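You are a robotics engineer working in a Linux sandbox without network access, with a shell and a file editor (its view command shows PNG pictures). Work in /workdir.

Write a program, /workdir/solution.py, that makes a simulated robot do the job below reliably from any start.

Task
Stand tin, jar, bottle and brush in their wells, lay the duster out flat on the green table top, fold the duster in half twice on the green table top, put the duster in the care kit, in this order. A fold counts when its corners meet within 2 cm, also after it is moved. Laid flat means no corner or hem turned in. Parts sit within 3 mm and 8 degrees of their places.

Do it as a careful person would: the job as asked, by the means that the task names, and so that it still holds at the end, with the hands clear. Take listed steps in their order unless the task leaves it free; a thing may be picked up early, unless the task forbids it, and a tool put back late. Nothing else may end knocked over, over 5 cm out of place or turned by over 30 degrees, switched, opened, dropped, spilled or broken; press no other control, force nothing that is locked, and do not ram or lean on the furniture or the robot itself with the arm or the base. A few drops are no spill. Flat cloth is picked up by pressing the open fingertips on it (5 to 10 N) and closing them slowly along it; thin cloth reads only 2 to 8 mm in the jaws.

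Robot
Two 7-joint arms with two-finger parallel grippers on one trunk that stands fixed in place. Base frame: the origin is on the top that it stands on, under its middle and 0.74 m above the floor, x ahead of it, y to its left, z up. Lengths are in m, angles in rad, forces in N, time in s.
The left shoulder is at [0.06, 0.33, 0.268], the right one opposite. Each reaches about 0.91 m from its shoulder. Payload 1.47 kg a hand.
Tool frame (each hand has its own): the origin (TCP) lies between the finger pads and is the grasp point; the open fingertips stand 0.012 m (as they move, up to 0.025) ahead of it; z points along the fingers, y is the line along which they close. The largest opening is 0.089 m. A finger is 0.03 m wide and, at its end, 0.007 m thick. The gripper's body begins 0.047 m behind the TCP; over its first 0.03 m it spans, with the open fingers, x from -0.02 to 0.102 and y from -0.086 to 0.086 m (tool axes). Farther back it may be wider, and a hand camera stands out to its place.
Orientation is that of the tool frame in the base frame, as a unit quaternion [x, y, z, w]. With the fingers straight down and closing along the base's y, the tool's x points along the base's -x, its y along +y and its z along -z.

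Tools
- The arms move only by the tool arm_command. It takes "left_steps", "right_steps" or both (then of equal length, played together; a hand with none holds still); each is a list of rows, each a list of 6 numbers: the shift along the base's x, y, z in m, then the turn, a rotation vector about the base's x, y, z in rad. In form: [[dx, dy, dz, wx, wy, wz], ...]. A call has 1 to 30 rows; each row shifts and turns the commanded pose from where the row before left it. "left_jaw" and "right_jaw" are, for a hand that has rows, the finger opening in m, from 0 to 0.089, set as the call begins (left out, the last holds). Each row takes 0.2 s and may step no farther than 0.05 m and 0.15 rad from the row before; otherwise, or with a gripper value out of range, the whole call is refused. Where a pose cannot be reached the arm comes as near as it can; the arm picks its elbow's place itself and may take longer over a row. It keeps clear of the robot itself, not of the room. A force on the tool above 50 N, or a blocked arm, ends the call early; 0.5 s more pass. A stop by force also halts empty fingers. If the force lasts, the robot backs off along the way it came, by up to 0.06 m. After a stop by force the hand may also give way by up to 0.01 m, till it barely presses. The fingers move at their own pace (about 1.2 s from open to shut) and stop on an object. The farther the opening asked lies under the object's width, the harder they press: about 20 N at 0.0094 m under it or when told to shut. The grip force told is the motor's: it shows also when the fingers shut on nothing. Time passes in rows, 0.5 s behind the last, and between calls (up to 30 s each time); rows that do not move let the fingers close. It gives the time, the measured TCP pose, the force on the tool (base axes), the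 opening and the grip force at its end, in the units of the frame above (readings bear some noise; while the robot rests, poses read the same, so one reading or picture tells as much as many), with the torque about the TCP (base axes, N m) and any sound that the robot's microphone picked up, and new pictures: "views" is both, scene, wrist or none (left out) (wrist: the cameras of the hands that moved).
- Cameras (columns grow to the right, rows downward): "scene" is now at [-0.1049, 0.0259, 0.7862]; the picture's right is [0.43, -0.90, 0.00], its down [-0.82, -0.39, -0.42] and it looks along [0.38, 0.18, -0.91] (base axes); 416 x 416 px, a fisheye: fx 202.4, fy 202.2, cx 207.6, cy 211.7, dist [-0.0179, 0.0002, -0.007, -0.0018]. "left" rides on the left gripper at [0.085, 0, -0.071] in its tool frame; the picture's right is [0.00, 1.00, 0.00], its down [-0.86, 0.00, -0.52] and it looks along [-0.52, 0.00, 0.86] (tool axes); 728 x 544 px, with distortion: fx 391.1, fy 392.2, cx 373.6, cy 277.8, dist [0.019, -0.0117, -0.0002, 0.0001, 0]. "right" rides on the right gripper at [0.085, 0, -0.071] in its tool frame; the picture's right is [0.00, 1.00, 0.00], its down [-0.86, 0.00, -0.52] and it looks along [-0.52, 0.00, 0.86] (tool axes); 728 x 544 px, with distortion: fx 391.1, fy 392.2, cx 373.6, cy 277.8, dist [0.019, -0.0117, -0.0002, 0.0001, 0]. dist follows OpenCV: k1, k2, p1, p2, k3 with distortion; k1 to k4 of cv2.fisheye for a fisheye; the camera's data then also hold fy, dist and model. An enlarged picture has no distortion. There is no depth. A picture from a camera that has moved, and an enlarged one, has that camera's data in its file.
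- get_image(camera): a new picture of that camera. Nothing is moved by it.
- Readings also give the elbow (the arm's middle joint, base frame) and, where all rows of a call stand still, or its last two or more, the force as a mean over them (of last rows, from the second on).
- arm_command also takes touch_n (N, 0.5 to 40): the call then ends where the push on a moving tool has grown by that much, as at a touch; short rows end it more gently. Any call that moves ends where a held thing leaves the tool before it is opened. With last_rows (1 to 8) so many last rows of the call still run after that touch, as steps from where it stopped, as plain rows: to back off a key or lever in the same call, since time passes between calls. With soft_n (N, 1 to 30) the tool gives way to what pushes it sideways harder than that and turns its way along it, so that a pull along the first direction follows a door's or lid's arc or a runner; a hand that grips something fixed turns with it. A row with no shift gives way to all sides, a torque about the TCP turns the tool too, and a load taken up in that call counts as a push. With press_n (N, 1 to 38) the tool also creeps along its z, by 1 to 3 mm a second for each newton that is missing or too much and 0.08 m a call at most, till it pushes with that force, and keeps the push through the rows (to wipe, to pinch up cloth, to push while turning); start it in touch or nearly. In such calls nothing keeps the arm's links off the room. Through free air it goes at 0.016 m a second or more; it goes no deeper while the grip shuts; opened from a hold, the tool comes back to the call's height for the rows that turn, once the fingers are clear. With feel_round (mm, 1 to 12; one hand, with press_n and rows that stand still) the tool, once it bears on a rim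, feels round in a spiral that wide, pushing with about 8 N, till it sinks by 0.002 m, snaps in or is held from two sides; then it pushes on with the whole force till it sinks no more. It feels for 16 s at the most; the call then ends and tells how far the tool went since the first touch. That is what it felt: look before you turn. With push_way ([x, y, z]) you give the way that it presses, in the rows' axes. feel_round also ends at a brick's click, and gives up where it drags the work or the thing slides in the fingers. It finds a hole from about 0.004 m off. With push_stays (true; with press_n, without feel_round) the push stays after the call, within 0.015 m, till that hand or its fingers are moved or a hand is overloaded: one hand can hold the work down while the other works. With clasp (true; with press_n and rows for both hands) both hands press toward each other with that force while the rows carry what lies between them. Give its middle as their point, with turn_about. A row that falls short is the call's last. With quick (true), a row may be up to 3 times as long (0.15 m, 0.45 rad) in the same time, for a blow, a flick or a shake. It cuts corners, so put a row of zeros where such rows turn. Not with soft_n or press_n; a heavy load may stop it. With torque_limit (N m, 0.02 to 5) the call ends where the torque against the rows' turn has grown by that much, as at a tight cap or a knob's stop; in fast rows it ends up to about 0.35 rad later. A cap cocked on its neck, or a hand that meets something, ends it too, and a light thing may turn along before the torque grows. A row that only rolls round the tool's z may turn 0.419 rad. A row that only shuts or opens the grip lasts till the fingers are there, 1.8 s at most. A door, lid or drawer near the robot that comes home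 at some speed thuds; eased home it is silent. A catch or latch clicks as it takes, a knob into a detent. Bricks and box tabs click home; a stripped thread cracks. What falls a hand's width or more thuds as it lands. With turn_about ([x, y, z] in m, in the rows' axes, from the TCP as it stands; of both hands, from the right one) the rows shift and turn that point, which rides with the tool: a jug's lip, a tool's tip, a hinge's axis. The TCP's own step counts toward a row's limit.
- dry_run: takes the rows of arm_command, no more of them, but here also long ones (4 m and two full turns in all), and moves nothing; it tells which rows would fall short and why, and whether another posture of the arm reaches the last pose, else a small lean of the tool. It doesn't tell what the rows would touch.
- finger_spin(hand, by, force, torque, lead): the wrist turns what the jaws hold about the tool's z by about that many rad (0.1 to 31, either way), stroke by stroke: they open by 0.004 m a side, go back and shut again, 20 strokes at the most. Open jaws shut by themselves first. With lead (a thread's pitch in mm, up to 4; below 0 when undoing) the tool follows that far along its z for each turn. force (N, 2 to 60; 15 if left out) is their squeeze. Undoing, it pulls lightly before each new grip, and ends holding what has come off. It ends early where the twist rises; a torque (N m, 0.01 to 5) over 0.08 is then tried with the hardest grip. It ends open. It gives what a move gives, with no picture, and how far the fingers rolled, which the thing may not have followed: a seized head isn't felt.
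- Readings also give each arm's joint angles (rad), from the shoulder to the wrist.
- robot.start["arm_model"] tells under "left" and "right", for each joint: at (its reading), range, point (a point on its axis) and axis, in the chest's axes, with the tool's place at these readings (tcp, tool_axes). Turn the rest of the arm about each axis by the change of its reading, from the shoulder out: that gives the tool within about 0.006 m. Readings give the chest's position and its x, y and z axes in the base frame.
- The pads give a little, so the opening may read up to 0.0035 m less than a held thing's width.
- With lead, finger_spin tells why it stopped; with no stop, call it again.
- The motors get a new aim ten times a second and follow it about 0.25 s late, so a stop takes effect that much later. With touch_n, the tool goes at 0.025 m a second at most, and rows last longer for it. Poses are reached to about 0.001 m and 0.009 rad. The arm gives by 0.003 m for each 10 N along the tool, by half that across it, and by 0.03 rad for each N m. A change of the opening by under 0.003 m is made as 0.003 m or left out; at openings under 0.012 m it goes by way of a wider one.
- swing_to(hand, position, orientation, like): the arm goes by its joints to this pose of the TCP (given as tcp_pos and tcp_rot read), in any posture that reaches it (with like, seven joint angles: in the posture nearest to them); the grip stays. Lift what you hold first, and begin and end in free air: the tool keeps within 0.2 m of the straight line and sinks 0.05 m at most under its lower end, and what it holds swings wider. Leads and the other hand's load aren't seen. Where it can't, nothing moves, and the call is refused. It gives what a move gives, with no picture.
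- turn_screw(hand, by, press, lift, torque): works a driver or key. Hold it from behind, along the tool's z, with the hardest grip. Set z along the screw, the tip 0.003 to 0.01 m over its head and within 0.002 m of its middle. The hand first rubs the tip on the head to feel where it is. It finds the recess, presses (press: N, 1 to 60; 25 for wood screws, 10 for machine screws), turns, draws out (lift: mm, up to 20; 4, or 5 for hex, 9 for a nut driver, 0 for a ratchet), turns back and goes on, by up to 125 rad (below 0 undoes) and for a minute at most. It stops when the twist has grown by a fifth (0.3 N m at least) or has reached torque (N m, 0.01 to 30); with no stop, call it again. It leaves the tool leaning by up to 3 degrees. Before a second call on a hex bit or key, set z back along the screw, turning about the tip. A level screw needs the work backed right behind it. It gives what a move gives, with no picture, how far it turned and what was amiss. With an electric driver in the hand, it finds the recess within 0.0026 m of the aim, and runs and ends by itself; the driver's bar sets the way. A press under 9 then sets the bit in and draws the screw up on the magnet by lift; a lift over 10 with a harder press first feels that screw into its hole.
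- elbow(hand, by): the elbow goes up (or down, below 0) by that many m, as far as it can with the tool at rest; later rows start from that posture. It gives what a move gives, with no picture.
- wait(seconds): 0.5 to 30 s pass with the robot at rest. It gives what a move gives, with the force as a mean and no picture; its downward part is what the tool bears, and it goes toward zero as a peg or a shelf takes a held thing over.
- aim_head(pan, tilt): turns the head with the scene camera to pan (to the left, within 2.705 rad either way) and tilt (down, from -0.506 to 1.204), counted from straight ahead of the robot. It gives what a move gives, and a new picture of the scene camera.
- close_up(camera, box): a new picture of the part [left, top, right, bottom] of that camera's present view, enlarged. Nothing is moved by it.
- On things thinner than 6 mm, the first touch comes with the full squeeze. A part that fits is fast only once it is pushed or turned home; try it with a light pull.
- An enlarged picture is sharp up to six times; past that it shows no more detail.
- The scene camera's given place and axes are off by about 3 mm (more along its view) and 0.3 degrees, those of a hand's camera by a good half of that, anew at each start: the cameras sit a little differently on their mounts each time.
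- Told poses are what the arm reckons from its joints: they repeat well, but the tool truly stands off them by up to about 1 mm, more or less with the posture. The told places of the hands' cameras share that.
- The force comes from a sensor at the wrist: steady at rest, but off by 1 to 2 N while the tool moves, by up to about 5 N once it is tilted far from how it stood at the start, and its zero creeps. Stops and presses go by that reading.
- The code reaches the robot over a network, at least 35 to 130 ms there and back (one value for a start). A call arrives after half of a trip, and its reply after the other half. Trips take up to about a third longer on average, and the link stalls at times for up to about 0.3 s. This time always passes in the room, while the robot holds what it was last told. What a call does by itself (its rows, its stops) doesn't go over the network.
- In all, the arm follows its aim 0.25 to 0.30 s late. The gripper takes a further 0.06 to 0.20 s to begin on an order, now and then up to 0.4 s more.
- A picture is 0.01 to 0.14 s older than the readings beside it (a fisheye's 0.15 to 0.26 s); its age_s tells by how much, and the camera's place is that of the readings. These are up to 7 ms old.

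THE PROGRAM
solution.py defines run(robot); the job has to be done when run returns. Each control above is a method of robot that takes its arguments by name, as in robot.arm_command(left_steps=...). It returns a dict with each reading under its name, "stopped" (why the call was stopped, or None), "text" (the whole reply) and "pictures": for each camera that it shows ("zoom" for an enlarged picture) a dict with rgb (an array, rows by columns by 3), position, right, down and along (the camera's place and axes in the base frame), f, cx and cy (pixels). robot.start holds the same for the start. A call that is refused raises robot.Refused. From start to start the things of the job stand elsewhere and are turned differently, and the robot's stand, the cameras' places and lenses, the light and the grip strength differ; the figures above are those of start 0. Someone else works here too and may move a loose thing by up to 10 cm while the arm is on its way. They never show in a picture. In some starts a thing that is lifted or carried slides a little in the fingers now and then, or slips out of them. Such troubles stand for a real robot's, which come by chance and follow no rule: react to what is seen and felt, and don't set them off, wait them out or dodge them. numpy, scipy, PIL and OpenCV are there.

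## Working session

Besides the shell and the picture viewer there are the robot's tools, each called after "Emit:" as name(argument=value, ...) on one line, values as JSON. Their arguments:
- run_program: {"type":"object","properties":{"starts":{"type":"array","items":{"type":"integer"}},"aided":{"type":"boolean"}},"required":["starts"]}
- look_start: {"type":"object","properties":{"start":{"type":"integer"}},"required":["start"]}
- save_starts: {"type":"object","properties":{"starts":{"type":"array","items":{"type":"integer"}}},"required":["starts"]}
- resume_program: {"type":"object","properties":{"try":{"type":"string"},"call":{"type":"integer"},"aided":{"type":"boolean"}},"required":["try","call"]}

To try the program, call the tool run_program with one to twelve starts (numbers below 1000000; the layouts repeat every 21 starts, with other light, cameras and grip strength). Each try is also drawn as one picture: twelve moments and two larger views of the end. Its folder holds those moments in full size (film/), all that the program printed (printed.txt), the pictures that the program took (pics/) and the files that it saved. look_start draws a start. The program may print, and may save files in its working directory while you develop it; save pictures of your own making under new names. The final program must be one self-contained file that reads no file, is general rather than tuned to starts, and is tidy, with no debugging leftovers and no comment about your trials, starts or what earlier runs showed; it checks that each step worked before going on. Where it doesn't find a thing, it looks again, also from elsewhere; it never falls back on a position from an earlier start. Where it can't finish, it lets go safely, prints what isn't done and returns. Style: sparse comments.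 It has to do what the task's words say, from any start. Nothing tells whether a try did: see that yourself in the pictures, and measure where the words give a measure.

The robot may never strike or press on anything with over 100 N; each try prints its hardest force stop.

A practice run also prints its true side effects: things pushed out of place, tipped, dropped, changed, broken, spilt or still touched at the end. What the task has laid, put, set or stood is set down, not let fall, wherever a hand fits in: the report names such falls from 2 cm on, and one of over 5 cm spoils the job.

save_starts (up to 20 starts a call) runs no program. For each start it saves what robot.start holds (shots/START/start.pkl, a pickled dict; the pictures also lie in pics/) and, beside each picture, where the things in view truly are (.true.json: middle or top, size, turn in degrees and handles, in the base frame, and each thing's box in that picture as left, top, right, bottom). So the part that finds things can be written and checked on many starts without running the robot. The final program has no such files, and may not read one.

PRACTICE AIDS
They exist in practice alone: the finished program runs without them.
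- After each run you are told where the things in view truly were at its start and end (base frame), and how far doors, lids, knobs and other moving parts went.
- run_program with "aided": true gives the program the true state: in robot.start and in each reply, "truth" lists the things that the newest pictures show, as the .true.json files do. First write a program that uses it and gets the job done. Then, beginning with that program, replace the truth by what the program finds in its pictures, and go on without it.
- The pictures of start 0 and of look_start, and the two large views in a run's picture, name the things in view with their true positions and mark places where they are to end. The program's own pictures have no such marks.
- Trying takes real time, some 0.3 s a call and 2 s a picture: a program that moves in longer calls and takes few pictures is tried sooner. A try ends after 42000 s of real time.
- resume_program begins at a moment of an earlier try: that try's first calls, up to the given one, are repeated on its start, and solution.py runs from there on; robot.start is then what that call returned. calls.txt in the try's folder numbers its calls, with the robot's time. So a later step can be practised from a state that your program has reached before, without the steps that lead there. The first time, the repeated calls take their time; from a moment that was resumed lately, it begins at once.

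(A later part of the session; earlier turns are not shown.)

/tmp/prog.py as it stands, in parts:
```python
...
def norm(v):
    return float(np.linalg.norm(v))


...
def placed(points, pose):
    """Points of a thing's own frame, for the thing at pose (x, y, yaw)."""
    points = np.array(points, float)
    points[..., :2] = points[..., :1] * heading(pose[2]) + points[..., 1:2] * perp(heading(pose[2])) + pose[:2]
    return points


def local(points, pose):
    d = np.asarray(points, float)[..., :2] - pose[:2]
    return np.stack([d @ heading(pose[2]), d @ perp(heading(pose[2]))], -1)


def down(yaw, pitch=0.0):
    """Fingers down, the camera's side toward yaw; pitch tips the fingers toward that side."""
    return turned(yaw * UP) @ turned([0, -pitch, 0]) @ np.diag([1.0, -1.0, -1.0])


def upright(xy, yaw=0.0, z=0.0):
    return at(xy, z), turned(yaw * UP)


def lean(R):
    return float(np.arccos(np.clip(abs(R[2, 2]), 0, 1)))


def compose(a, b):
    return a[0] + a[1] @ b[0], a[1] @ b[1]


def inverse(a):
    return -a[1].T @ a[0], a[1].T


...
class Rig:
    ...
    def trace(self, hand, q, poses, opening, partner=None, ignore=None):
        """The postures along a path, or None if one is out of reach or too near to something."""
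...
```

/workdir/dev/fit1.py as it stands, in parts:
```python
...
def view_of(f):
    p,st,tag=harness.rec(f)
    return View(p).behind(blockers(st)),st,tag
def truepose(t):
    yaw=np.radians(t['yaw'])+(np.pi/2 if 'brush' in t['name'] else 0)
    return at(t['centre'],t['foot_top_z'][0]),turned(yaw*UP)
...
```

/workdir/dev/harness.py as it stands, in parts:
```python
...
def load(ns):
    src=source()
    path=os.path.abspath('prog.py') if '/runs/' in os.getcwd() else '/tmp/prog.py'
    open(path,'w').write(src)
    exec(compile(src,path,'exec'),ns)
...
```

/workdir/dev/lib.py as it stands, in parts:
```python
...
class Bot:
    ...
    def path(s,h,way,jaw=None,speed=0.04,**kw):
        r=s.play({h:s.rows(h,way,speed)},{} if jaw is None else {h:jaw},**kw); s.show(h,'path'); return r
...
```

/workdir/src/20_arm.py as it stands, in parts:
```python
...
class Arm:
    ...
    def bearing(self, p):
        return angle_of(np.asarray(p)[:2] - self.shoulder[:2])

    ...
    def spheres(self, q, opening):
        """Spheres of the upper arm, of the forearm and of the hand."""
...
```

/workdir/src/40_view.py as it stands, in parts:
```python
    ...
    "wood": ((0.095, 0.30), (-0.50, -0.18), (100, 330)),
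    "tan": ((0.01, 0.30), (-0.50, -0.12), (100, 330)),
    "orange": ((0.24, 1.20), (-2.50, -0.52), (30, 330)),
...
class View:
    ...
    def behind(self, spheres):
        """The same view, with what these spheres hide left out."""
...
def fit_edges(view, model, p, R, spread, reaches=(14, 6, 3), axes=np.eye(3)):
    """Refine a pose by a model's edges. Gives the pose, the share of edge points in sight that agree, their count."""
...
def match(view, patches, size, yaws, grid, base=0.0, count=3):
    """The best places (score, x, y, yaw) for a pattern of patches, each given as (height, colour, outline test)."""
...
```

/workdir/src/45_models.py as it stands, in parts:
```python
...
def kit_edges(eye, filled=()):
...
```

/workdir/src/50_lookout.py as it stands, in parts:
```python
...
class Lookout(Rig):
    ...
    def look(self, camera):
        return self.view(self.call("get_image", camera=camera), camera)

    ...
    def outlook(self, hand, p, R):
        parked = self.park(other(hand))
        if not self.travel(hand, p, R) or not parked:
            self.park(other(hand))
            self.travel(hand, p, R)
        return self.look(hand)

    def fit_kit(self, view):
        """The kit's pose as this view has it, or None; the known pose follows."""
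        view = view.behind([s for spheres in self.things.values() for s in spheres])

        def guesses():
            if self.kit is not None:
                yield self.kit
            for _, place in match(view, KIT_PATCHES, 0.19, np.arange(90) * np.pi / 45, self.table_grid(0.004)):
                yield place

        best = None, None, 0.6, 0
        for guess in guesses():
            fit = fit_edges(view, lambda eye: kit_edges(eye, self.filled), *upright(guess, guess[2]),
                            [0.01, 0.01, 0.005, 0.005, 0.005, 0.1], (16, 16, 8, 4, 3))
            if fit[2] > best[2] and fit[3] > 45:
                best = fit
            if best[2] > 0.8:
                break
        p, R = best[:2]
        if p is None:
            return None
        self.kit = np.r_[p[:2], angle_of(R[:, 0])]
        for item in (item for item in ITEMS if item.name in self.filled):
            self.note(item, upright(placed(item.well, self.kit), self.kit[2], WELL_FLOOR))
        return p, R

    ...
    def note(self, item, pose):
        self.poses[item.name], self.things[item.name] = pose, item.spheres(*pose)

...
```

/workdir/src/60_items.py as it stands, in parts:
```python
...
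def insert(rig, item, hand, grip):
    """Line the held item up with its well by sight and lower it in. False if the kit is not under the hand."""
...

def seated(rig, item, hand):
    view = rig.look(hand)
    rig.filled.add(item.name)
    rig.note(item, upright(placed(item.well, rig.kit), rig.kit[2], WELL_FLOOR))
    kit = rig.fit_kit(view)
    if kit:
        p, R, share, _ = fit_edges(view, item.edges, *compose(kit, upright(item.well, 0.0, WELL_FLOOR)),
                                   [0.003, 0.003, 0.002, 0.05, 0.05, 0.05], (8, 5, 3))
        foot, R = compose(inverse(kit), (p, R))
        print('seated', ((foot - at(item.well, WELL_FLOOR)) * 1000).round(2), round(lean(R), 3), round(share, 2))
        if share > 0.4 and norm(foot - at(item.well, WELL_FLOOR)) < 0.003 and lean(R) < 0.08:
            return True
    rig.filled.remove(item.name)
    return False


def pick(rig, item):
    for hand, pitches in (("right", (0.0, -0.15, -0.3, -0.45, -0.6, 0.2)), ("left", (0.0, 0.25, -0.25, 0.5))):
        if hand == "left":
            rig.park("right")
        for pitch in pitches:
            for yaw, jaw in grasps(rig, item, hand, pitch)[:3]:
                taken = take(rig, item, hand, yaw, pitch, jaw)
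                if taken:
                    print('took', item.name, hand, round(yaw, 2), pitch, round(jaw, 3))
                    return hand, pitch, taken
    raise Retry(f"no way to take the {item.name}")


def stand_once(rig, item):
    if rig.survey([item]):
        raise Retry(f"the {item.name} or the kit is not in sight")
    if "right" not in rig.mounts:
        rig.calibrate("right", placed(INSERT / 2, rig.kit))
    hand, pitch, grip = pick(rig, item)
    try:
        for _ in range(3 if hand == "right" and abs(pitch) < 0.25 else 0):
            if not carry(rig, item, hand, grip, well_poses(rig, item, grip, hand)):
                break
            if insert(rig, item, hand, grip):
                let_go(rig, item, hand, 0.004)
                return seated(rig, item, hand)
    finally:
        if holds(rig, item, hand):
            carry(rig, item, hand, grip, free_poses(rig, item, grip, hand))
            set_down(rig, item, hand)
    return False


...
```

```bash
cd /workdir && ls dev runs shots | head -120; cat dev/harness.py dev/notes.sh dev/mont.py dev/fit1.py
```

```text
dev:
__pycache__
body.py
bundle.py
colours.py
edgecol.py
find1.py
fit1.py
geo.py
harness.py
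kin.py
kitmeas.py
lib.py
mont.py
notes.sh

runs:
003_start0
004_start0
005_start0
006_start0
007_start0
008_start1
008_start10
008_start13
008_start14
008_start17
008_start19
008_start20
008_start29
008_start3
008_start4
008_start7
008_start9
009_start0
010_start0
011_start0
011_start1
011_start17
012_start1
012_start17
012_start19
012_start2
012_start20
012_start7
013_start10
013_start14
013_start19
013_start3
013_start7
013_start9

shots:
0
1
10
11
12
13
14
15
16
17
18
19
2
20
21
22
23
3
4
42
43
5
6
7
8
9
"""Loads the program from src/ and wraps the robot to log and record."""
import glob, pickle, time, sys, os
import numpy as np, cv2
np.set_printoptions(precision=4, suppress=True, linewidth=170)
def source():
    return ''.join(open(f).read() for f in sorted(glob.glob('/workdir/src/*.py')))
def load(ns):
    src=source()
    path=os.path.abspath('prog.py') if '/runs/' in os.getcwd() else '/tmp/prog.py'
    open(path,'w').write(src)
    exec(compile(src,path,'exec'),ns)
class Spy:
    def __init__(s,robot,loud=False):
        s.loud=loud; s.robot=robot; s.Refused=robot.Refused; s.start=dict(robot.start); s.n=0; s.t0=time.time(); s.tag=''; s.truth=s.start.get('truth'); s.last=s.start; s.k=0
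        if 'arm_model' not in s.start:
            s.start['arm_model']=pickle.load(open('/workdir/shots/0/start.pkl','rb'))['arm_model']
        os.makedirs('rec',exist_ok=True)
    def __getattr__(s,name):
        def f(**kw):
            try: r=getattr(s.robot,name)(**kw)
            except s.Refused as e:
                open('trace.txt','a').write(f'   REFUSED {name} {str(e)[:300]}\n'); raise
            s.n+=1; s.last={**s.last,**r}
            if r.get('truth'): s.truth=r['truth']
            extra=[l for l in r['text'].split('\n') if not l.startswith(('clock','left_','right_','chest','head','hardest','stops so','left joints','right joints'))]
            hs=[h for h in('left','right') if h+'_steps' in kw or kw.get('hand')==h]
            opts={k:(round(v,4) if isinstance(v,float) else v) for k,v in kw.items() if k not in('left_steps','right_steps','like','position','orientation','hand','box')}
            msg=f"[{s.n} t={r.get('clock')} {time.time()-s.t0:.0f}s] {name} {opts}"
            for h in hs:
                if h+'_tcp_pos' in r: msg+=f" {h[0].upper()} n={len(kw.get(h+'_steps',[]))} p={r[h+'_tcp_pos']} F={r[h+'_contact_force']} o={r[h+'_opening']}/{r[h+'_finger_force']}"
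            if extra and name not in('get_image','close_up'): msg+='\n      > '+' | '.join(extra).replace("the force on the tool changed by as much as was asked; the commanded pose now lies on the row's line, as far along as the tool got","touch")[:400]
            for c,p in r.get('pictures',{}).items():
                s.k+=1; fn=f'rec/{s.n:03d}_{c}'
                cv2.imwrite(fn+'.png',p['rgb'][...,::-1])
                pickle.dump(({k:v for k,v in p.items() if k!='rgb'},{k:v for k,v in s.last.items() if k not in('pictures','text','arm_model')},s.tag),open(fn+'.pkl','wb'))
                for t in r.get('truth',[]):
                    if t['name']=='duster' and s.tag.startswith('cloth'): msg+=f"\n      cloth {t['own_corners']} open {t['lies_open']} top {t['top_z']} "+str({k:v for k,v in t.items() if k not in('own_corners','lies_open','top_z','name','corners','centre','box')})
            (print(msg,flush=True) if s.loud else 0); open('trace.txt','a').write(msg+'\n'+''.join(f"      q{h[0]} {r.get(h+'_joint angles')}\n" for h in hs))
            return r
        return f
    def thing(s,name):
        return next(t for t in s.truth if name in t['name'])
def rec(fn):
    p,st,tag=pickle.load(open(fn[:-4]+'.pkl','rb')); p['rgb']=np.ascontiguousarray(cv2.imread(fn[:-4]+'.png')[...,::-1]); return p,st,tag
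def quiet(ns):
    def p(*a): open('trace.txt','a').write('## '+' '.join(str(x) for x in a)+'\n')
    ns['print']=p
#!/bin/bash
# usage: notes.sh run-prefix [grep-v pattern]
for d in /workdir/runs/$1_start*; do echo -n "== ${d##*_}: "; grep -E '^##|REFUSED|out of reach|thud|passed its|block' $d/trace.txt | grep -vE "${2:- err }" | sed 's/^## //' | cut -c1-${3:-90} | tr '\n' ';' | cut -c1-${4:-900}; echo; done
import sys,cv2,numpy as np,glob
out=sys.argv[1]; cols=int(sys.argv[2]); w=int(sys.argv[3]); fs=sys.argv[4:]
h=int(w*544/728); ims=[]
for f in fs:
    im=cv2.imread(f); s=min(w/im.shape[1],h/im.shape[0]); im=cv2.resize(im,None,fx=s,fy=s,interpolation=cv2.INTER_AREA if s<1 else cv2.INTER_CUBIC)
    c=np.zeros((h,w,3),np.uint8); c[:im.shape[0],:im.shape[1]]=im[:h,:w]
    cv2.putText(c,'/'.join(f.split('/')[-2:])[-28:-4],(3,14),0,0.45,(255,255,0),1); ims.append(c)
while len(ims)%cols: ims.append(np.zeros_like(ims[0]))
cv2.imwrite(out,np.vstack([np.hstack(ims[i:i+cols]) for i in range(0,len(ims),cols)]))
import sys,glob,time; sys.path.insert(0,'/workdir/dev')
import harness; harness.load(globals())
import pickle
MODEL=pickle.load(open('/workdir/shots/0/start.pkl','rb'))['arm_model']
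def blockers(st):
    return np.vstack([np.vstack(Arm(MODEL[h],np.array(st['chest position'])).spheres(np.array(st[h+'_joint angles']),st[h+'_opening'])) for h in HANDS]+[TRUNK])
def view_of(f):
    p,st,tag=harness.rec(f)
    return View(p).behind(blockers(st)),st,tag
def truepose(t):
    yaw=np.radians(t['yaw'])+(np.pi/2 if 'brush' in t['name'] else 0)
    return at(t['centre'],t['foot_top_z'][0]),turned(yaw*UP)
def draw(im,v,model,p,R):
    for e in model((v.eye-p)@R):
        if not len(e.points): continue
        P,n,tg,ok=e.seek(v,p,R,3)
        for u,o in zip(v.project(P@R.T+p),ok): cv2.circle(im,tuple((u*16).astype(int)),20,(255,0,0) if o else (0,0,255),-1,cv2.LINE_AA,4)
if __name__=='__main__':
    ims=[]
    for f in sys.argv[1:]:
        v,st,tag=view_of(f); im=v.rgb.clip(0,255).astype(np.uint8)[...,::-1].copy(); s=f[-20:]+' '+tag
        tr={t['name'].split()[-1]:t for t in st['truth'] if 'centre' in t}
        sph=[s_ for it in ITEMS if it.name in tr for s_ in it.spheres(*truepose(tr[it.name]))]
        filled=[it.name for it in ITEMS if it.name in tr and abs(tr[it.name]['foot_top_z'][0]-0.012)<0.002]
        for name,model,vv in [('kit',lambda e:kit_edges(e,filled),v.behind(sph))]+[(it.name,it.edges,v) for it in ITEMS]:
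            if name in tr:
                p0,R0=truepose(tr[name])
                p,R,share,n=fit_edges(vv,model,p0,R0,[.01,.01,.004,.004,.004,.1])
                s+=f" | {name} {((p-p0)*1000).round(1)} {share:.2f} {n}"
                draw(im,vv,model,p,R)
        print(s); ims.append(im)
    while len(ims)%2: ims.append(ims[0]*0)
    cv2.imwrite('viz/m.png',np.vstack([np.hstack(ims[i:i+2]) for i in range(0,len(ims),2)]))
```

```bash
cd /workdir && ls runs/013_start19 runs/013_start19/rec | head -80; grep -n '##' runs/013_start19/trace.txt | tail -30; tail -30 runs/013_start19/trace.txt | cut -c1-260
```

```text
runs/013_start19:
calls.txt
film
film.png
pics
printed.txt
prog.py
rec
solution.py
trace.txt

runs/013_start19/rec:
003_right.pkl
003_right.png
005_right.pkl
005_right.png
007_right.pkl
007_right.png
009_right.pkl
009_right.png
011_right.pkl
011_right.png
014_right.pkl
014_right.png
016_right.pkl
016_right.png
018_right.pkl
018_right.png
020_right.pkl
020_right.png
022_right.pkl
022_right.png
024_right.pkl
024_right.png
029_right.pkl
029_right.png
031_right.pkl
031_right.png
033_right.pkl
033_right.png
036_right.pkl
036_right.png
038_right.pkl
038_right.png
040_right.pkl
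040_right.png
042_right.pkl
042_right.png
044_right.pkl
044_right.png
049_right.pkl
049_right.png
051_right.pkl
051_right.png
054_right.pkl
054_right.png
059_right.pkl
059_right.png
062_right.pkl
062_right.png
064_right.pkl
064_right.png
071_right.pkl
071_right.png
073_right.pkl
073_right.png
076_right.pkl
076_right.png
078_right.pkl
078_right.png
080_right.pkl
080_right.png
082_right.pkl
082_right.png
084_right.pkl
084_right.png
086_right.pkl
086_right.png
091_right.pkl
091_right.png
74:## took jar right 0.06 0.0 0.063
78:##    share 0.99 78 [-0.8  0.2 46.9] err 
79:## jar err [ 0.15  0.29 37.7 ] lean 0.0026 -1.611
83:##    share 0.99 78 [-0.7 -0.2 47.1] err 
84:## jar err [ 0.03 -0.97 32.96] lean 0.0022 -1.61
88:##    share 0.99 78 [-0.6 -0.3 47.3] err 
89:## jar err [-0.21  0.41 28.99] lean 0.0027 -1.61
93:## depth 0.0117 [0.  0.3 0.6]
101:## seated [ 0.21 -0.38  0.26] 0.008 0.72
128:## took bottle right 1.97 -0.45 0.056
154:## took bottle right 1.16 0.0 0.056
158:##    share 1.0 63 [-0.9  0.5 58.6] err 
159:## bottle err [ 0.15 -0.6  37.73] lean 0.0025 -1.187
163:##    share 1.0 63 [-1.2  0.5 58.7] err 
164:## bottle err [ 0.68  0.02 33.41] lean 0.0019 -1.191
168:##    share 0.98 62 [-1.3  0.3 58.4] err 
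169:## bottle err [ 0.5   0.02 29.33] lean 0.0018 -1.19
173:##    share 1.0 63 [-1.   0.3 58.7] err 
174:## bottle err [ 0.43 -0.18 27.1 ] lean 0.0023 -1.187
178:## depth 0.0115 [-0.1 -0.5  0.9]
186:## seated [ 1.78  0.59 -0.65] 0.019 0.7
202:## the brush is not between the fingers
218:## the brush is not between the fingers
234:## the brush is not between the fingers
250:## the brush is not between the fingers
266:## the brush is not between the fingers
282:## the brush is not between the fingers
298:## the brush is not between the fingers
314:## the brush is not between the fingers
315:## GAVE UP the brush is not in its well
      qr [-1.148, -0.974, 0.628, 3.007, 0.888, 1.428, 0.668]
[150 t=None 201s] get_image {'camera': 'right'}
[151 t=221.9 202s] arm_command {} R n=2 p=[0.2562, -0.3484, 0.0763] F=[-1.3, 0.2, 0.5] o=0.0557/0.0
      qr [-0.925, -0.738, 0.501, 3.082, 0.878, 1.1, 0.703]
[152 t=224.2 204s] arm_command {'touch_n': 5} R n=8 p=[0.2563, -0.3484, 0.0413] F=[-1.2, 0.1, 0.5] o=0.0557/0.1
      qr [-0.86, -0.511, 0.497, 3.096, 0.969, 0.864, 0.621]
[153 t=None 204s] get_image {'camera': 'right'}
[154 t=225.8 205s] arm_command {} R n=4 p=[0.2564, -0.3474, 0.1166] F=[-1.4, 0.1, 0.5] o=0.0557/0.0
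      qr [-0.883, -0.894, 0.374, 3.044, 0.738, 1.26, 0.813]
## the brush is not between the fingers
[155 t=229.6 207s] arm_command {} R n=16 p=[0.3297, -0.2001, 0.4204] F=[-0.2, -0.4, -0.1] o=0.0557/0.1
      qr [-0.367, -0.709, 0.476, 2.005, 0.305, 1.726, 0.07]
[156 t=None 208s] get_image {'camera': 'right'}
[157 t=232.7 211s] swing_to {} R n=0 p=[0.2562, -0.3475, 0.1696] F=[-0.9, 0.1, 0.6] o=0.0557/0.0
      qr [-1.164, -1.073, 0.497, 2.911, 0.764, 1.607, 0.74]
[158 t=233.7 212s] arm_command {'right_jaw': 0.056} R n=2 p=[0.2567, -0.3469, 0.1165] F=[-1.5, 0.3, 0.4] o=0.0557/0.1
      qr [-1.143, -0.979, 0.621, 3.012, 0.892, 1.428, 0.677]
[159 t=None 212s] get_image {'camera': 'right'}
[160 t=235.3 213s] arm_command {} R n=2 p=[0.2559, -0.3483, 0.0764] F=[-1.5, 0.1, 0.2] o=0.0557/0.1
      qr [-1.012, -0.763, 0.59, 3.074, 0.929, 1.152, 0.663]
[161 t=237.5 215s] arm_command {'touch_n': 5} R n=8 p=[0.257, -0.3492, 0.0412] F=[-1.0, 0.0, 0.4] o=0.0557/0.1
      qr [-0.899, -0.504, 0.531, 3.087, 0.979, 0.876, 0.606]
[162 t=None 215s] get_image {'camera': 'right'}
[163 t=239.2 216s] arm_command {} R n=4 p=[0.2558, -0.3478, 0.1157] F=[-0.9, -0.1, 0.0] o=0.0557/0.0
      qr [-0.911, -0.899, 0.394, 3.044, 0.754, 1.274, 0.803]
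## the brush is not between the fingers
## GAVE UP the brush is not in its well
[164 t=243.0 219s] arm_command {} R n=16 p=[0.3296, -0.1996, 0.4206] F=[0.4, 0.0, 0.2] o=0.0557/0.1
      qr [-0.389, -0.716, 0.487, 2.004, 0.318, 1.731, 0.063]
[165 t=None 219s] get_image {'camera': 'right'}
```

```bash
cd /workdir && python dev/mont.py viz/m.png 2 728 runs/013_start19/rec/159_right.png runs/013_start19/rec/162_right.png
```

```text
(no output)
```

View /workdir/viz/m.png

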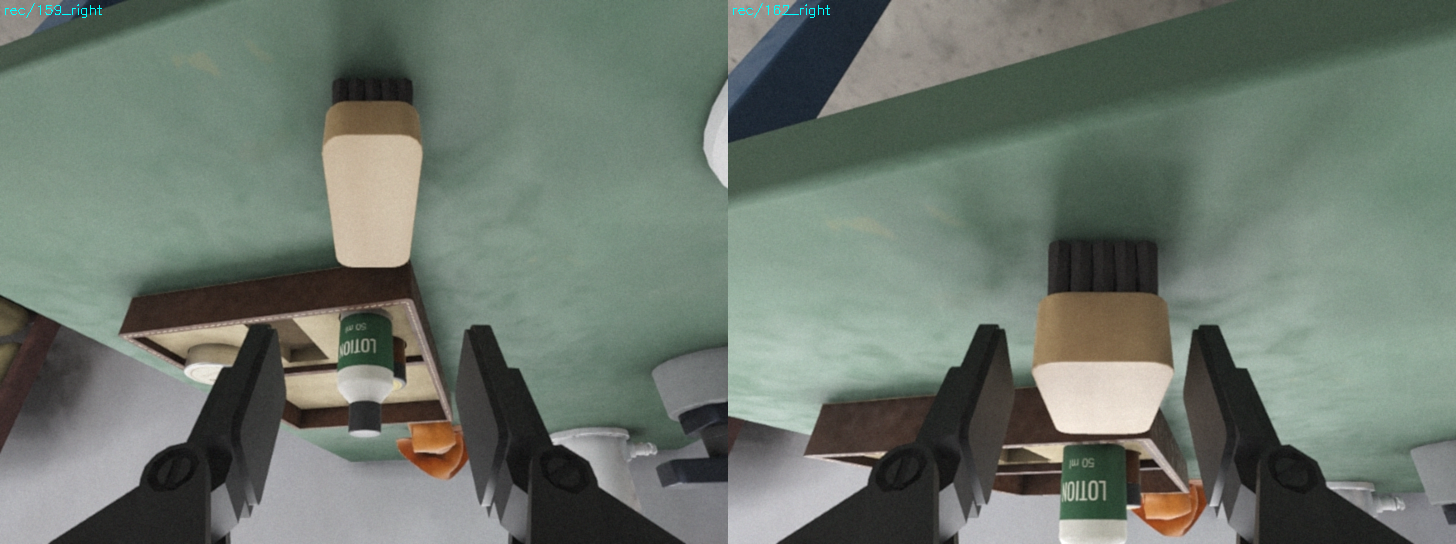

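```bash
cd /workdir && cat > /tmp/t.py <<'E'
import sys; sys.path.insert(0,'/workdir/dev')
from fit1 import *
v,st,tag=view_of('runs/013_start19/rec/162_right.png')
print('truth' in st)
for uv in [(372,400),(372,425),(372,330),(372,300),(320,400)]:
    print(uv,[round(float(t[uv[1],uv[0]]),3) for t in v.tones], v.gain)
E
python /tmp/t.py; python dev/fit1.py runs/013_start19/rec/159_right.png runs/013_start19/rec/162_right.png
```

```text
True
(372, 400) [-0.001, -0.117, 220.455] [0.9912 1.037  0.975 ]
(372, 425) [0.003, -0.118, 229.282] [0.9912 1.037  0.975 ]
(372, 330) [0.153, -0.391, 100.893] [0.9912 1.037  0.975 ]
(372, 300) [0.164, -0.381, 89.968] [0.9912 1.037  0.975 ]
(320, 400) [0.01, -0.115, 216.697] [0.9912 1.037  0.975 ]
19/rec/159_right.png brush | kit [ 1.5 -6.7  1.2] 0.35 136 | tin [ 3.3  2.1 -0.2] 0.67 16 | jar [0. 0. 0.] 0.00 0 | bottle [2.4 0.3 0.7] 0.63 45 | brush [2.4 0.3 2.1] 0.68 69
19/rec/162_right.png brush | kit [ 2.5  7.6 -0.7] 0.23 63 | tin [0. 0. 0.] 0.00 0 | jar [0. 0. 0.] 0.00 0 | bottle [4.5 3.7 0.4] 0.69 29 | brush [2.8 1.2 0.7] 0.23 23
```

```bash
cd /workdir && python - <<'E'
import re
s=open('src/40_view.py').read()
s=s.replace('"tan": ((0.01, 0.30), (-0.50, -0.12), (100, 330)),','"tan": ((-0.04, 0.30), (-0.50, -0.07), (70, 330)),')
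open('src/40_view.py','w').write(s)
E
cat > dev/seat1.py <<'E'
import sys; sys.path.insert(0,'/workdir/dev')
from fit1 import *
import re
for d in sorted(glob.glob('runs/01[23]_*')):
    last=None
    for l in open(d+'/trace.txt'):
        m=re.match(r'\[(\d+) .*get_image',l)
        if m: last=int(m.group(1))
        if l.startswith('## seated'):
            f=f'{d}/rec/{last:03d}_right.png'; v,st,tag=view_of(f)
            tr={t['name'].split()[-1]:t for t in st['truth'] if 'centre' in t}
            it=[i for i in ITEMS if i.name==tag][0]
            if tag not in tr or 'kit' not in tr: continue
            sph=[s_ for i in ITEMS if i.name in tr for s_ in i.spheres(*truepose(tr[i.name]))]
            filled=[i.name for i in ITEMS if i.name in tr and abs(tr[i.name]['foot_top_z'][0]-0.012)<0.002]
            kp,kR,sh,n=fit_edges(v.behind(sph),lambda e:kit_edges(e,filled),*truepose(tr['kit']),[0.01, 0.01, 0.005, 0.005, 0.005, 0.1], (16, 16, 8, 4, 3))
            model=lambda e:[x for x in it.edges(e) if (x.points[:,2]>0.012).all()]
            out=[]
            for z in (WELL_FLOOR,INSERT_TOP):
                p,R,share,n=fit_edges(v,model,*compose((kp,kR),upright(it.well,0.0,z)),[0.0007,0.0007,0.0005,0.01,0.01,0.02],(6,4,3))
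                foot,R=compose(inverse((kp,kR)),(p,R))
                out.append(f"{((foot-at(it.well,z))*1000).round(1)} {lean(R):.3f} {share:.2f} {n}")
            print(d[5:],tag,tag in filled,round(sh,2),' | '.join(out))
E
python dev/seat1.py
```

```text
012_start1 tin True 0.92 [ 0.3 -0.3 -0. ] 0.001 1.00 60 | [-0.3 -1.2 -0.3] 0.007 0.15 9
012_start1 jar True 0.98 [ 0.1 -0.3  0.1] 0.004 0.91 69 | [ 0. -0. -0.] 0.000 0.00 0
012_start1 bottle True 0.63 [-0.2  0.   0.1] 0.003 0.67 45 | [-0.8 -0.  -0.3] 0.011 0.06 4
012_start1 brush True 0.83 [-0.3 -0.1  1.8] 0.021 0.97 98 | [ 0.6  0.7 -0.4] 0.007 0.31 31
012_start17 tin True 0.93 [ 0.3  0.1 -0. ] 0.002 1.00 60 | [-0.  -2.5 -0.9] 0.008 0.38 23
012_start17 jar True 0.96 [-0.2 -0.4  0.1] 0.007 0.99 76 | [-0.  0.  0.] 0.000 0.00 0
012_start17 bottle True 0.65 [-0.7 -0.3 -0.1] 0.003 0.72 46 | [0. 0. 0.] 0.000 0.00 0
012_start17 brush True 0.8 [ 0.8 -0.1  0.4] 0.003 0.96 96 | [ 0.3  0.8 -0.1] 0.007 0.29 29
012_start19 tin True 0.89 [ 0.3 -0.8 -0.1] 0.002 1.00 60 | [-0.1  0.1 -0.1] 0.002 0.17 10
012_start19 jar True 0.98 [ 0.3 -0.3  0.1] 0.007 0.91 69 | [ 0. -0. -0.] 0.000 0.00 0
012_start19 bottle True 0.86 [ 0.5 -0.  -0.1] 0.007 0.72 48 | [ 0.2 -0.1 -0.3] 0.002 0.14 9
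012_start2 tin True 0.9 [-0.1 -0.4 -0.1] 0.001 1.00 60 | [-0.2 -1.5 -0.5] 0.009 0.17 10
012_start2 jar True 0.99 [ 0.5 -0.7  0.2] 0.006 0.97 75 | [ 0.  0. -0.] 0.000 0.00 0
012_start2 bottle True 0.83 [ 0.5 -0.2 -0.1] 0.005 0.67 45 | [ 0.6 -0.  -0.3] 0.007 0.18 12
012_start2 brush True 0.85 [ 0.1 -0.1  1.5] 0.011 0.82 83 | [ 1.8 -0.6 -1.5] 0.016 0.35 35
012_start20 tin True 0.91 [ 0.1 -0.  -0. ] 0.000 1.00 60 | [-0.1 -1.8 -0.7] 0.009 0.20 12
012_start20 jar True 0.99 [ 0.2 -0.4  0. ] 0.001 0.91 69 | [ 0. -0. -0.] 0.000 0.00 0
012_start20 bottle True 0.62 [-0.1  0.3  0. ] 0.000 0.67 45 | [-1.1  0.1 -0.4] 0.016 0.09 6
012_start20 brush True 0.84 [ 0.5 -0.2  0.5] 0.002 0.86 87 | [ 0.9  0.9 -0.1] 0.008 0.31 31
012_start7 tin True 0.96 [-0.   0.5 -0.1] 0.002 1.00 60 | [ 0.4  1.8 -0.4] 0.011 0.22 13
012_start7 jar True 0.9 [-0.   0.5 -0.1] 0.004 0.88 66 | [ 0.  0. -0.] 0.000 0.00 0
012_start7 bottle True 0.98 [-0.7  0.1 -0. ] 0.002 0.94 62 | [-0.9  0.2 -0.2] 0.015 0.09 6
013_start10 tin True 0.96 [-0.2  0.  -0.1] 0.001 1.00 60 | [-0.4 -0.  -0. ] 0.001 0.12 7
013_start10 jar True 0.9 [0.1 0.2 0.5] 0.007 0.88 67 | [0. 0. 0.] 0.000 0.00 0
013_start10 bottle True 0.92 [-0.4  0.3  0.1] 0.001 0.87 58 | [-0.8  0.3 -0.3] 0.013 0.08 5
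013_start10 brush True 0.73 [0.6 0.3 0.4] 0.007 0.95 95 | [-2.1 -0.6 -0.2] 0.011 0.58 59
013_start14 tin True 0.9 [ 0.2 -0.2  0. ] 0.001 1.00 60 | [-0.  -2.  -0.6] 0.011 0.20 12
013_start14 jar True 0.99 [-0.2  0.3  0.3] 0.001 0.96 73 | [-0.2 -0.5 -0.2] 0.005 0.07 5
013_start14 jar True 0.98 [ 0.1 -0.4  0.2] 0.002 0.91 69 | [-0. -0. -0.] 0.000 0.00 0
013_start14 jar True 0.98 [-0.1  0.1  0.2] 0.001 0.95 72 | [ 0.  -0.7 -0.2] 0.006 0.07 5
013_start14 jar True 0.99 [ 0.  -0.1  0.1] 0.001 0.96 73 | [ 0.1 -0.6 -0.2] 0.006 0.04 3
013_start14 jar True 0.99 [ 0.1 -0.2  0.2] 0.002 0.91 69 | [ 0.  0. -0.] 0.000 0.00 0
013_start14 jar True 0.99 [-0.2 -0.2  0.1] 0.002 0.95 72 | [ 0.  -0.6 -0.2] 0.006 0.05 4
013_start14 jar True 0.99 [ 0.4 -0.2  0.1] 0.003 0.92 70 | [-0.  -0.5 -0.1] 0.005 0.05 4
013_start14 jar True 0.99 [ 0.2 -0.1  0.1] 0.002 0.92 70 | [ 0.  -0.2 -0.1] 0.002 0.04 3
013_start19 tin True 0.88 [ 0.4 -0.1  0. ] 0.001 1.00 60 | [-0.1 -0.7 -0.4] 0.003 0.22 13
013_start19 jar True 0.98 [ 0.2 -0.4  0.2] 0.007 0.86 65 | [-0.2 -0.4 -0.1] 0.004 0.03 2
013_start19 bottle True 0.86 [ 1.1  0.3 -0.1] 0.004 0.70 47 | [ 0.4  0.  -0.2] 0.005 0.09 6
013_start3 tin True 0.9 [-0.  -0.4 -0.1] 0.001 1.00 60 | [-0.   0.4  0. ] 0.004 0.15 9
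013_start3 jar True 0.98 [-0.  -0.2  0.2] 0.008 0.97 75 | [ 0.  0. -0.] 0.000 0.00 0
013_start3 bottle True 0.62 [-0.7 -0.2 -0. ] 0.008 0.64 42 | [-0.4  0.  -0.1] 0.008 0.08 5
013_start3 brush True 0.58 [ 0.  -0.2  1. ] 0.019 0.93 94 | [ 0.2  1.  -0.1] 0.006 0.35 35
013_start7 tin True 0.97 [-0.5  0.  -0. ] 0.001 1.00 60 | [ 0.8 -0.3 -0. ] 0.005 0.10 6
013_start7 jar True 0.89 [-0.   0.5 -0.1] 0.005 0.83 63 | [-0. -0. -0.] 0.000 0.00 0
013_start7 bottle True 0.97 [-0.7 -0.  -0.1] 0.001 0.94 62 | [-0.7 -0.  -0.2] 0.011 0.06 4
013_start7 brush True 0.79 [0.5 0.2 0.9] 0.014 0.94 94 | [ 0.4 -0.5 -0.9] 0.006 0.29 29
013_start9 tin True 0.93 [-0.2  0.   0. ] 0.001 1.00 60 | [ 0.1 -0.3  0. ] 0.002 0.08 5
013_start9 jar True 0.99 [0.2 0.  0. ] 0.007 0.99 76 | [-0.  0.  0.] 0.000 0.00 0
013_start9 bottle True 0.92 [ 0.6 -0.1 -0.1] 0.007 0.65 43 | [-0.2  0.1 -0.1] 0.004 0.14 9
013_start9 brush True 0.68 [-0.1 -0.3  3.2] 0.018 0.90 91 | [ 2.  -0.4 -1.4] 0.013 0.47 47
013_start9 brush True 0.64 [-0.6  0.4  3.2] 0.025 0.87 87 | [ 1.5  0.2 -1.2] 0.012 0.48 48
013_start9 brush True 0.66 [-0.6  0.   2.9] 0.019 0.89 89 | [ 1.8 -0.2 -1.3] 0.013 0.49 49
013_start9 brush True 0.62 [-0.8 -0.1  3. ] 0.018 0.84 84 | [ 1.7 -0.2 -1.2] 0.008 0.50 50
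013_start9 brush True 0.63 [-0.5 -0.1  2.9] 0.017 0.83 83 | [ 1.9 -0.4 -1.3] 0.012 0.49 49
013_start9 brush True 0.66 [-0.3  0.2  2.8] 0.011 0.84 84 | [ 2.1 -0.1 -1. ] 0.014 0.45 45
013_start9 brush True 0.85 [-0.1 -0.3  1.7] 0.011 0.92 93 | [ 2.5  0.5 -0.4] 0.017 0.46 46
```

```bash
cd /workdir && grep -E '^##' runs/013_start9/trace.txt | grep -A14 'took brush' | head -20 | cut -c1-120; grep -B12 -m1 -A0 'seated \[.* [0-9.]*\] ' runs/013_start9/trace.txt >/dev/null; awk '/took brush/{f=1} f&&/get_image/{print $1} /seated/&&f{exit}' runs/013_start9/trace.txt | tr '\n' ' '; grep -E '^##' runs/013_start3/trace.txt | grep -A34 -m1 'took brush' | grep -v share| cut -c1-120
```

```text
## took brush right 0.89 0.0 0.056
##    share 0.89 41 [ 1.3  0.6 45.5] err 
## brush err [-2.19 -1.06 37.08] lean 0.0105 -3.137
##    share 0.9 43 [ 1.7  0.4 45.2] err 
## brush err [-0.19  0.09 32.46] lean 0.0021 -3.137
##    share 0.83 35 [ 1.1  0.7 45.4] err 
## brush err [-0.16  0.24 29.22] lean 0.0037 -3.137
## depth 0.0122 [ 0.5 -0.1  0.3]
## seated [-0.94 -0.18  4.4 ] 0.006 0.76
## took brush right 1.49 0.0 0.056
##    share 0.59 22 [-4.4 -0.  43.7] err 
## brush err [ 6.06  1.   43.99] lean 0.025 3.141
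##    share 0.79 30 [-9.2  0.2 47.4] err 
## brush err [ 4.92  0.77 29.79] lean 0.0707 3.137
##    share 0.86 37 [-8.6  0.3 47.3] err 
## brush err [ 0.03  0.25 29.01] lean 0.0098 3.135
## depth 0.0194 [ 1.2 -0.3 -0.3]
##    share 0.83 34 [-8.3  0.4 46.8] err 
## brush err [ 0.59 -0.09 36.4 ] lean 0.0037 3.137
##    share 0.82 31 [-7.9  0.7 46.7] err 
[99 [101 [103 [108 ## took brush right 0.2 0.0 0.056
## brush err [-0.36  0.76 37.63] lean 0.0044 0.003
## brush err [ 0.2   0.73 32.7 ] lean 0.0018 0.002
## brush err [-0.06 -0.31 29.8 ] lean 0.0009 0.001
## depth 0.0121 [-0.1 -0.3  0.6]
## took brush right 4.71 0.0 0.046
## brush err [-0.92  0.64 38.33] lean 0.0042 3.133
## brush err [ 1.03 -0.22 33.39] lean 0.0049 3.14
## brush err [ 0.13  0.16 29.42] lean 0.001 3.141
## depth 0.0117 [-0.4  0.3  0.6]
## seated [-0.6   0.03  1.19] 0.045 0.95
```

```bash
cd /workdir && python dev/fit1.py runs/013_start9/rec/103_right.png runs/013_start9/rec/108_right.png; awk '/took brush/{f=1} f{print}' runs/013_start3/trace.txt | grep -v '^      q' | sed -n '8,24p' | cut -c1-170
```

```text
t9/rec/103_right.png brush | kit [-0.8  1.  -3.3] 0.85 144 | tin [-0.8  1.3 -3. ] 1.00 55 | jar [-0.8  0.9 -2.4] 0.49 36 | bottle [-0.3  1.3 -2.2] 0.84 53 | brush [-0.8  1.  -2.5] 0.98 48
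t9/rec/108_right.png brush | kit [-0.9  0.7 -3.1] 0.68 199 | tin [-0.9  1.  -3.1] 1.00 60 | jar [-0.9  0.5 -2.1] 0.67 64 | bottle [-0.3  0.9 -1.7] 0.77 51 | brush [-0.5 -0.1  1.7] 0.89 90
[84 t=None 138s] get_image {'camera': 'right'}
##    share 0.91 42 [-1.2  0.1 45.2] err 
## brush err [ 0.2   0.73 32.7 ] lean 0.0018 0.002
[85 t=134.6 142s] arm_command {} R n=1 p=[0.4769, -0.383, 0.0749] F=[-0.1, 0.3, -0.1] o=0.0341/25.5
[86 t=None 143s] get_image {'camera': 'right'}
##    share 0.98 44 [-1.  -0.2 45. ] err 
## brush err [-0.06 -0.31 29.8 ] lean 0.0009 0.001
[87 t=139.3 149s] arm_command {'touch_n': 4} R n=11 p=[0.4767, -0.383, 0.0572] F=[-0.1, -0.3, 0.6] o=0.0341/26.1
      > stopped in row 11 (right hand): touch
## depth 0.0121 [-0.1 -0.3  0.6]
[88 t=140.4 149s] arm_command {'right_jaw': 0.0381} R n=1 p=[0.4767, -0.383, 0.0571] F=[-0.1, -0.1, 0.2] o=0.038/0.0
[89 t=141.6 150s] arm_command {} R n=3 p=[0.4764, -0.3824, 0.0759] F=[-0.1, 0.3, 0.1] o=0.038/0.1
[90 t=142.6 151s] arm_command {} R n=2 p=[0.4762, -0.3823, 0.1353] F=[0.0, -0.3, 0.4] o=0.038/0.0
[91 t=None 151s] get_image {'camera': 'right'}
[92 t=147.8 156s] arm_command {} R n=13 p=[0.3305, -0.2002, 0.4196] F=[0.0, 0.0, 0.3] o=0.038/0.0
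[93 t=None 156s] get_image {'camera': 'right'}
[94 t=152.1 160s] arm_command {'right_jaw': 0.046} R n=14 p=[0.478, -0.3842, 0.1329] F=[-0.2, 0.3, 0.1] o=0.046/0.0
```

View /workdir/viz/m.png

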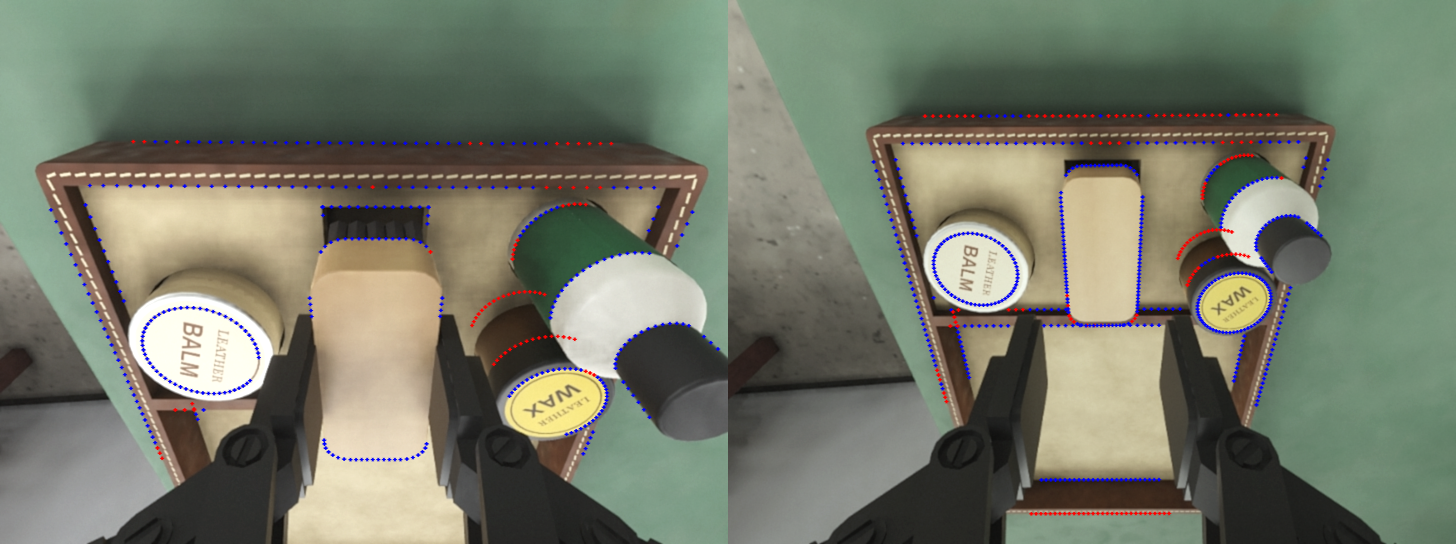

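```bash
cd /workdir && python - <<'E'
s=open('src/60_items.py').read()
a=s.index('def seated(rig'); b=s.index('def pick(rig')
s=s[:a]+'''def seated(rig, item, view):
    """Whether this view shows the item down in its well, rather than on top of the insert."""
    def edges(eye):
        return [edge for edge in item.edges(eye) if (edge.points[:, 2] > INSERT_TOP - WELL_FLOOR).all()]

    rig.filled.add(item.name)
    rig.note(item, upright(placed(item.well, rig.kit), rig.kit[2], WELL_FLOOR))
    kit = rig.fit_kit(view)
    play = 0.0007 if kit else 0.002
    low, high = (fit_edges(view, edges, *compose(kit or upright(rig.kit, rig.kit[2]), upright(item.well, 0.0, z)),
                           [play, play, play, 0.01, 0.01, 0.02], (6, 4, 3)) for z in (WELL_FLOOR, INSERT_TOP))
    if low[2] > max(0.5, high[2]) and lean(low[1]) < 0.08:
        return True
    rig.filled.remove(item.name)
    return False


'''+s[b:]
s=s.replace("return seated(rig, item, hand)","return seated(rig, item, rig.look(hand))")
s=s.replace('''    if "right" not in rig.mounts:''','''    if norm(local(rig.poses[item.name][0], rig.kit) - item.well) < 0.006:
        over = placed(item.well + [0.03, 0], rig.kit)
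        if seated(rig, item, rig.outlook("right", at(over, 0.17), down(rig.arms["right"].bearing(over)))):
            return True
    if "right" not in rig.mounts:''')
open('src/60_items.py','w').write(s)
s=open('src/50_lookout.py').read()
s=s.replace("best = None, None, 0.6, 0","best = None, None, 0.0, 0")
s=s.replace("if fit[2] > best[2] and fit[3] > 45:","if fit[2] > best[2] and (fit[2] > 0.6 and fit[3] > 45 or fit[2] > 0.5 and fit[3] > 120):")
open('src/50_lookout.py','w').write(s)
E
ls runs/00[3-9]* -d; ls start0/pics; python dev/mont.py viz/m.png 4 416 $(for i in 0 1 2 3 4 7 9 10 13 14 17 19; do echo shots/$i/pics/000_scene.png; done)
```

```text
runs/003_start0
runs/004_start0
runs/005_start0
runs/006_start0
runs/007_start0
runs/008_start1
runs/008_start10
runs/008_start13
runs/008_start14
runs/008_start17
runs/008_start19
runs/008_start20
runs/008_start29
runs/008_start3
runs/008_start4
runs/008_start7
runs/008_start9
runs/009_start0
000_left.json
000_left.png
000_right.json
000_right.png
000_scene.json
000_scene.png
```

View /workdir/viz/m.png

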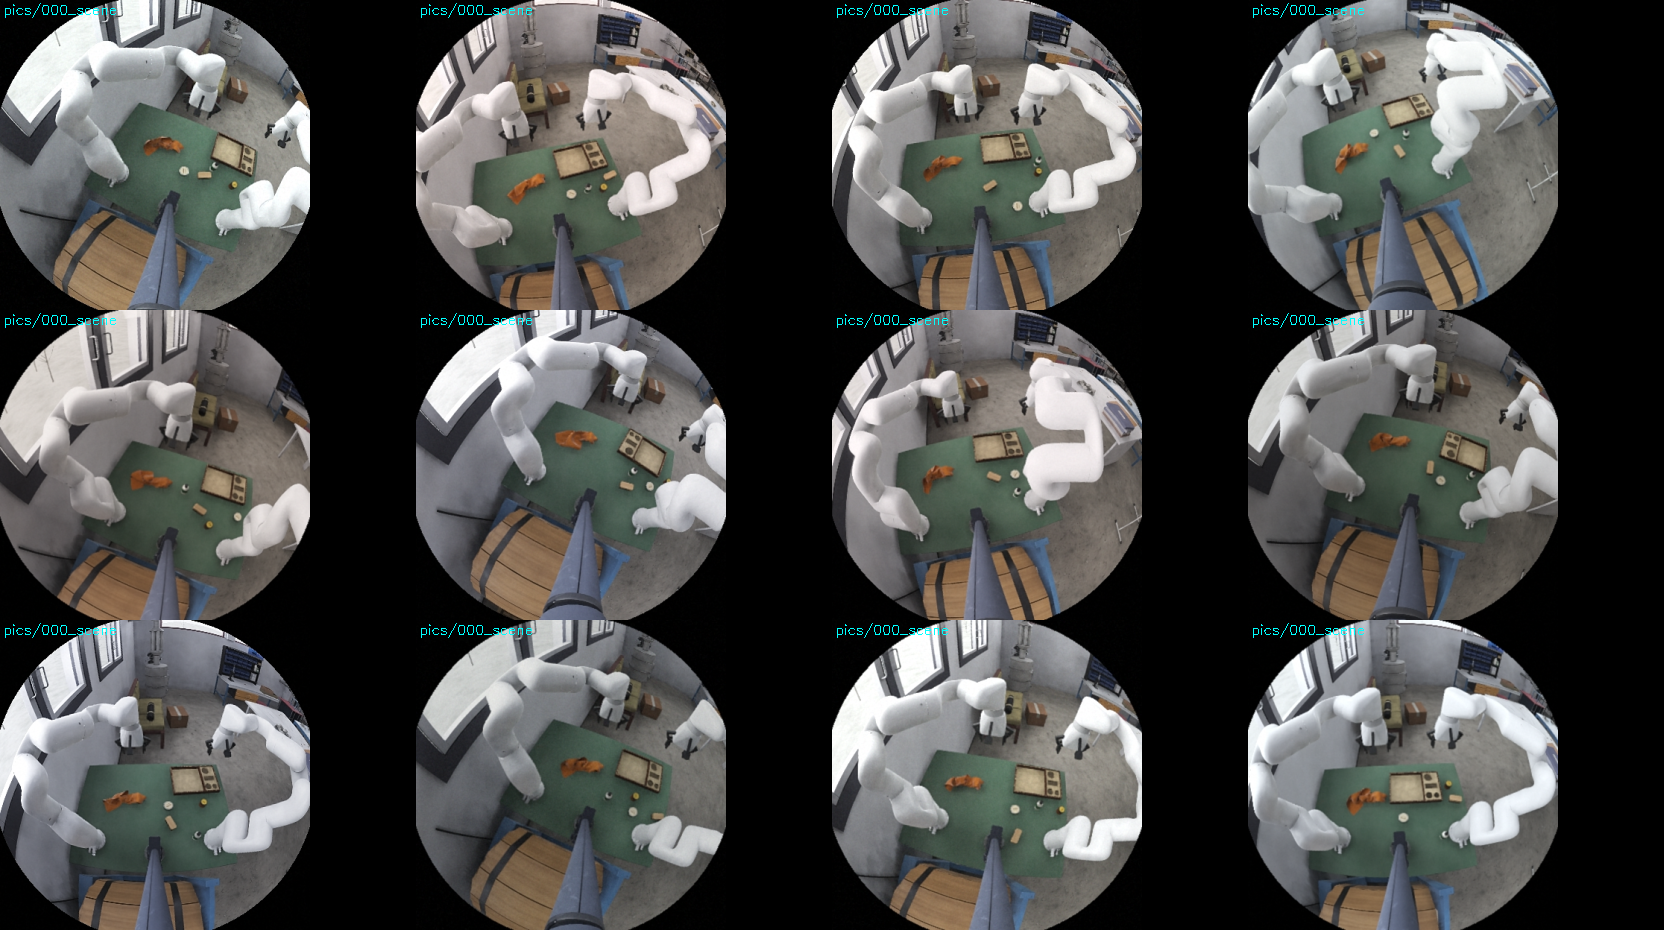

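```bash
cd /workdir && for d in runs/00[3-9]_start0 runs/008_start1 runs/010_start0; do echo $d $(ls $d/rec 2>/dev/null| grep png | wc -l) $(ls $d/pics | grep png | wc -l); done; grep -h -m3 cloth runs/00[3-7]_start0/trace.txt runs/00[3-7]_start0/printed.txt 2>/dev/null | cut -c1-400 | head -8; python - <<'E'
import json,glob,numpy as np
np.set_printoptions(precision=3,suppress=True,linewidth=200)
for i in range(21):
    f=glob.glob(f'/workdir/shots/{i}/pics/000_scene.true.json') or glob.glob(f'/workdir/shots/{i}/**/*scene*.true.json',recursive=True)
    if not f: continue
    T=json.load(open(f[0])); T=T if isinstance(T,list) else T.get('things',T)
    for t in T:
        if t['name']=='duster':
            if i==0: print(t)
            print(i,np.array(t['own_corners']).ravel(),t['top_z'])
E
```

```text
runs/003_start0 0 14
runs/004_start0 0 12
runs/005_start0 0 12
runs/006_start0 0 5
runs/007_start0 27 30
runs/009_start0 35 38
runs/008_start1 11 14
runs/010_start0 0 3
{'name': 'duster', 'centre': [0.33, 0.166, 0.022], 'corners': [[0.292, 0.268, 0.031], [0.224, 0.227, 0.001], [0.363, 0.05, 0.003], [0.375, 0.092, 0.001]], 'top_z': 0.087, 'own_corners': [[0.363, 0.05, 0.003], [0.333, 0.152, 0.001], [0.224, 0.227, 0.001], [0.368, 0.131, 0.039]], 'lies_open': 0.19, 'box': [193, 184, 247, 209]}
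0 [0.363 0.05  0.003 0.333 0.152 0.001 0.224 0.227 0.001 0.368 0.131 0.039] 0.087
1 [0.34  0.034 0.001 0.328 0.132 0.005 0.19  0.223 0.001 0.312 0.133 0.045] 0.05
2 [0.407 0.06  0.001 0.388 0.19  0.001 0.276 0.295 0.001 0.43  0.174 0.021] 0.065
3 [0.325 0.021 0.005 0.303 0.137 0.001 0.211 0.233 0.001 0.363 0.126 0.019] 0.065
4 [0.358 0.094 0.001 0.325 0.194 0.001 0.223 0.299 0.001 0.392 0.233 0.001] 0.05
5 [0.384 0.165 0.001 0.379 0.273 0.003 0.252 0.386 0.001 0.374 0.253 0.051] 0.063
6 [0.392 0.05  0.013 0.418 0.18  0.001 0.263 0.256 0.001 0.412 0.156 0.023] 0.081
7 [0.398 0.084 0.002 0.412 0.186 0.003 0.272 0.303 0.001 0.31  0.17  0.001] 0.057
8 [0.373 0.084 0.003 0.319 0.184 0.001 0.181 0.221 0.001 0.344 0.189 0.048] 0.069
9 [0.361 0.076 0.002 0.349 0.174 0.001 0.234 0.254 0.001 0.389 0.157 0.019] 0.078
10 [0.424 0.095 0.001 0.395 0.187 0.001 0.291 0.303 0.001 0.439 0.219 0.002] 0.053
11 [0.437 0.061 0.001 0.437 0.17  0.001 0.337 0.288 0.001 0.436 0.178 0.044] 0.058
12 [0.403 0.132 0.001 0.329 0.204 0.001 0.205 0.277 0.001 0.397 0.263 0.004] 0.052
13 [0.331 0.046 0.001 0.356 0.149 0.001 0.231 0.278 0.001 0.355 0.153 0.052] 0.061
14 [0.357 0.024 0.001 0.313 0.124 0.001 0.197 0.202 0.001 0.363 0.125 0.011] 0.065
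15 [0.44  0.18  0.001 0.4   0.276 0.001 0.257 0.327 0.001 0.434 0.281 0.014] 0.063
16 [0.402 0.036 0.005 0.391 0.132 0.001 0.311 0.21  0.005 0.424 0.094 0.047] 0.06
17 [0.342 0.13  0.001 0.343 0.225 0.001 0.241 0.312 0.001 0.347 0.207 0.04 ] 0.056
18 [0.406 0.109 0.001 0.37  0.203 0.001 0.263 0.298 0.001 0.387 0.195 0.035] 0.055
19 [0.314 0.057 0.003 0.33  0.171 0.001 0.196 0.26  0.001 0.356 0.162 0.026] 0.071
20 [0.413 0.011 0.009 0.415 0.134 0.001 0.278 0.179 0.001 0.46  0.147 0.001] 0.058
```

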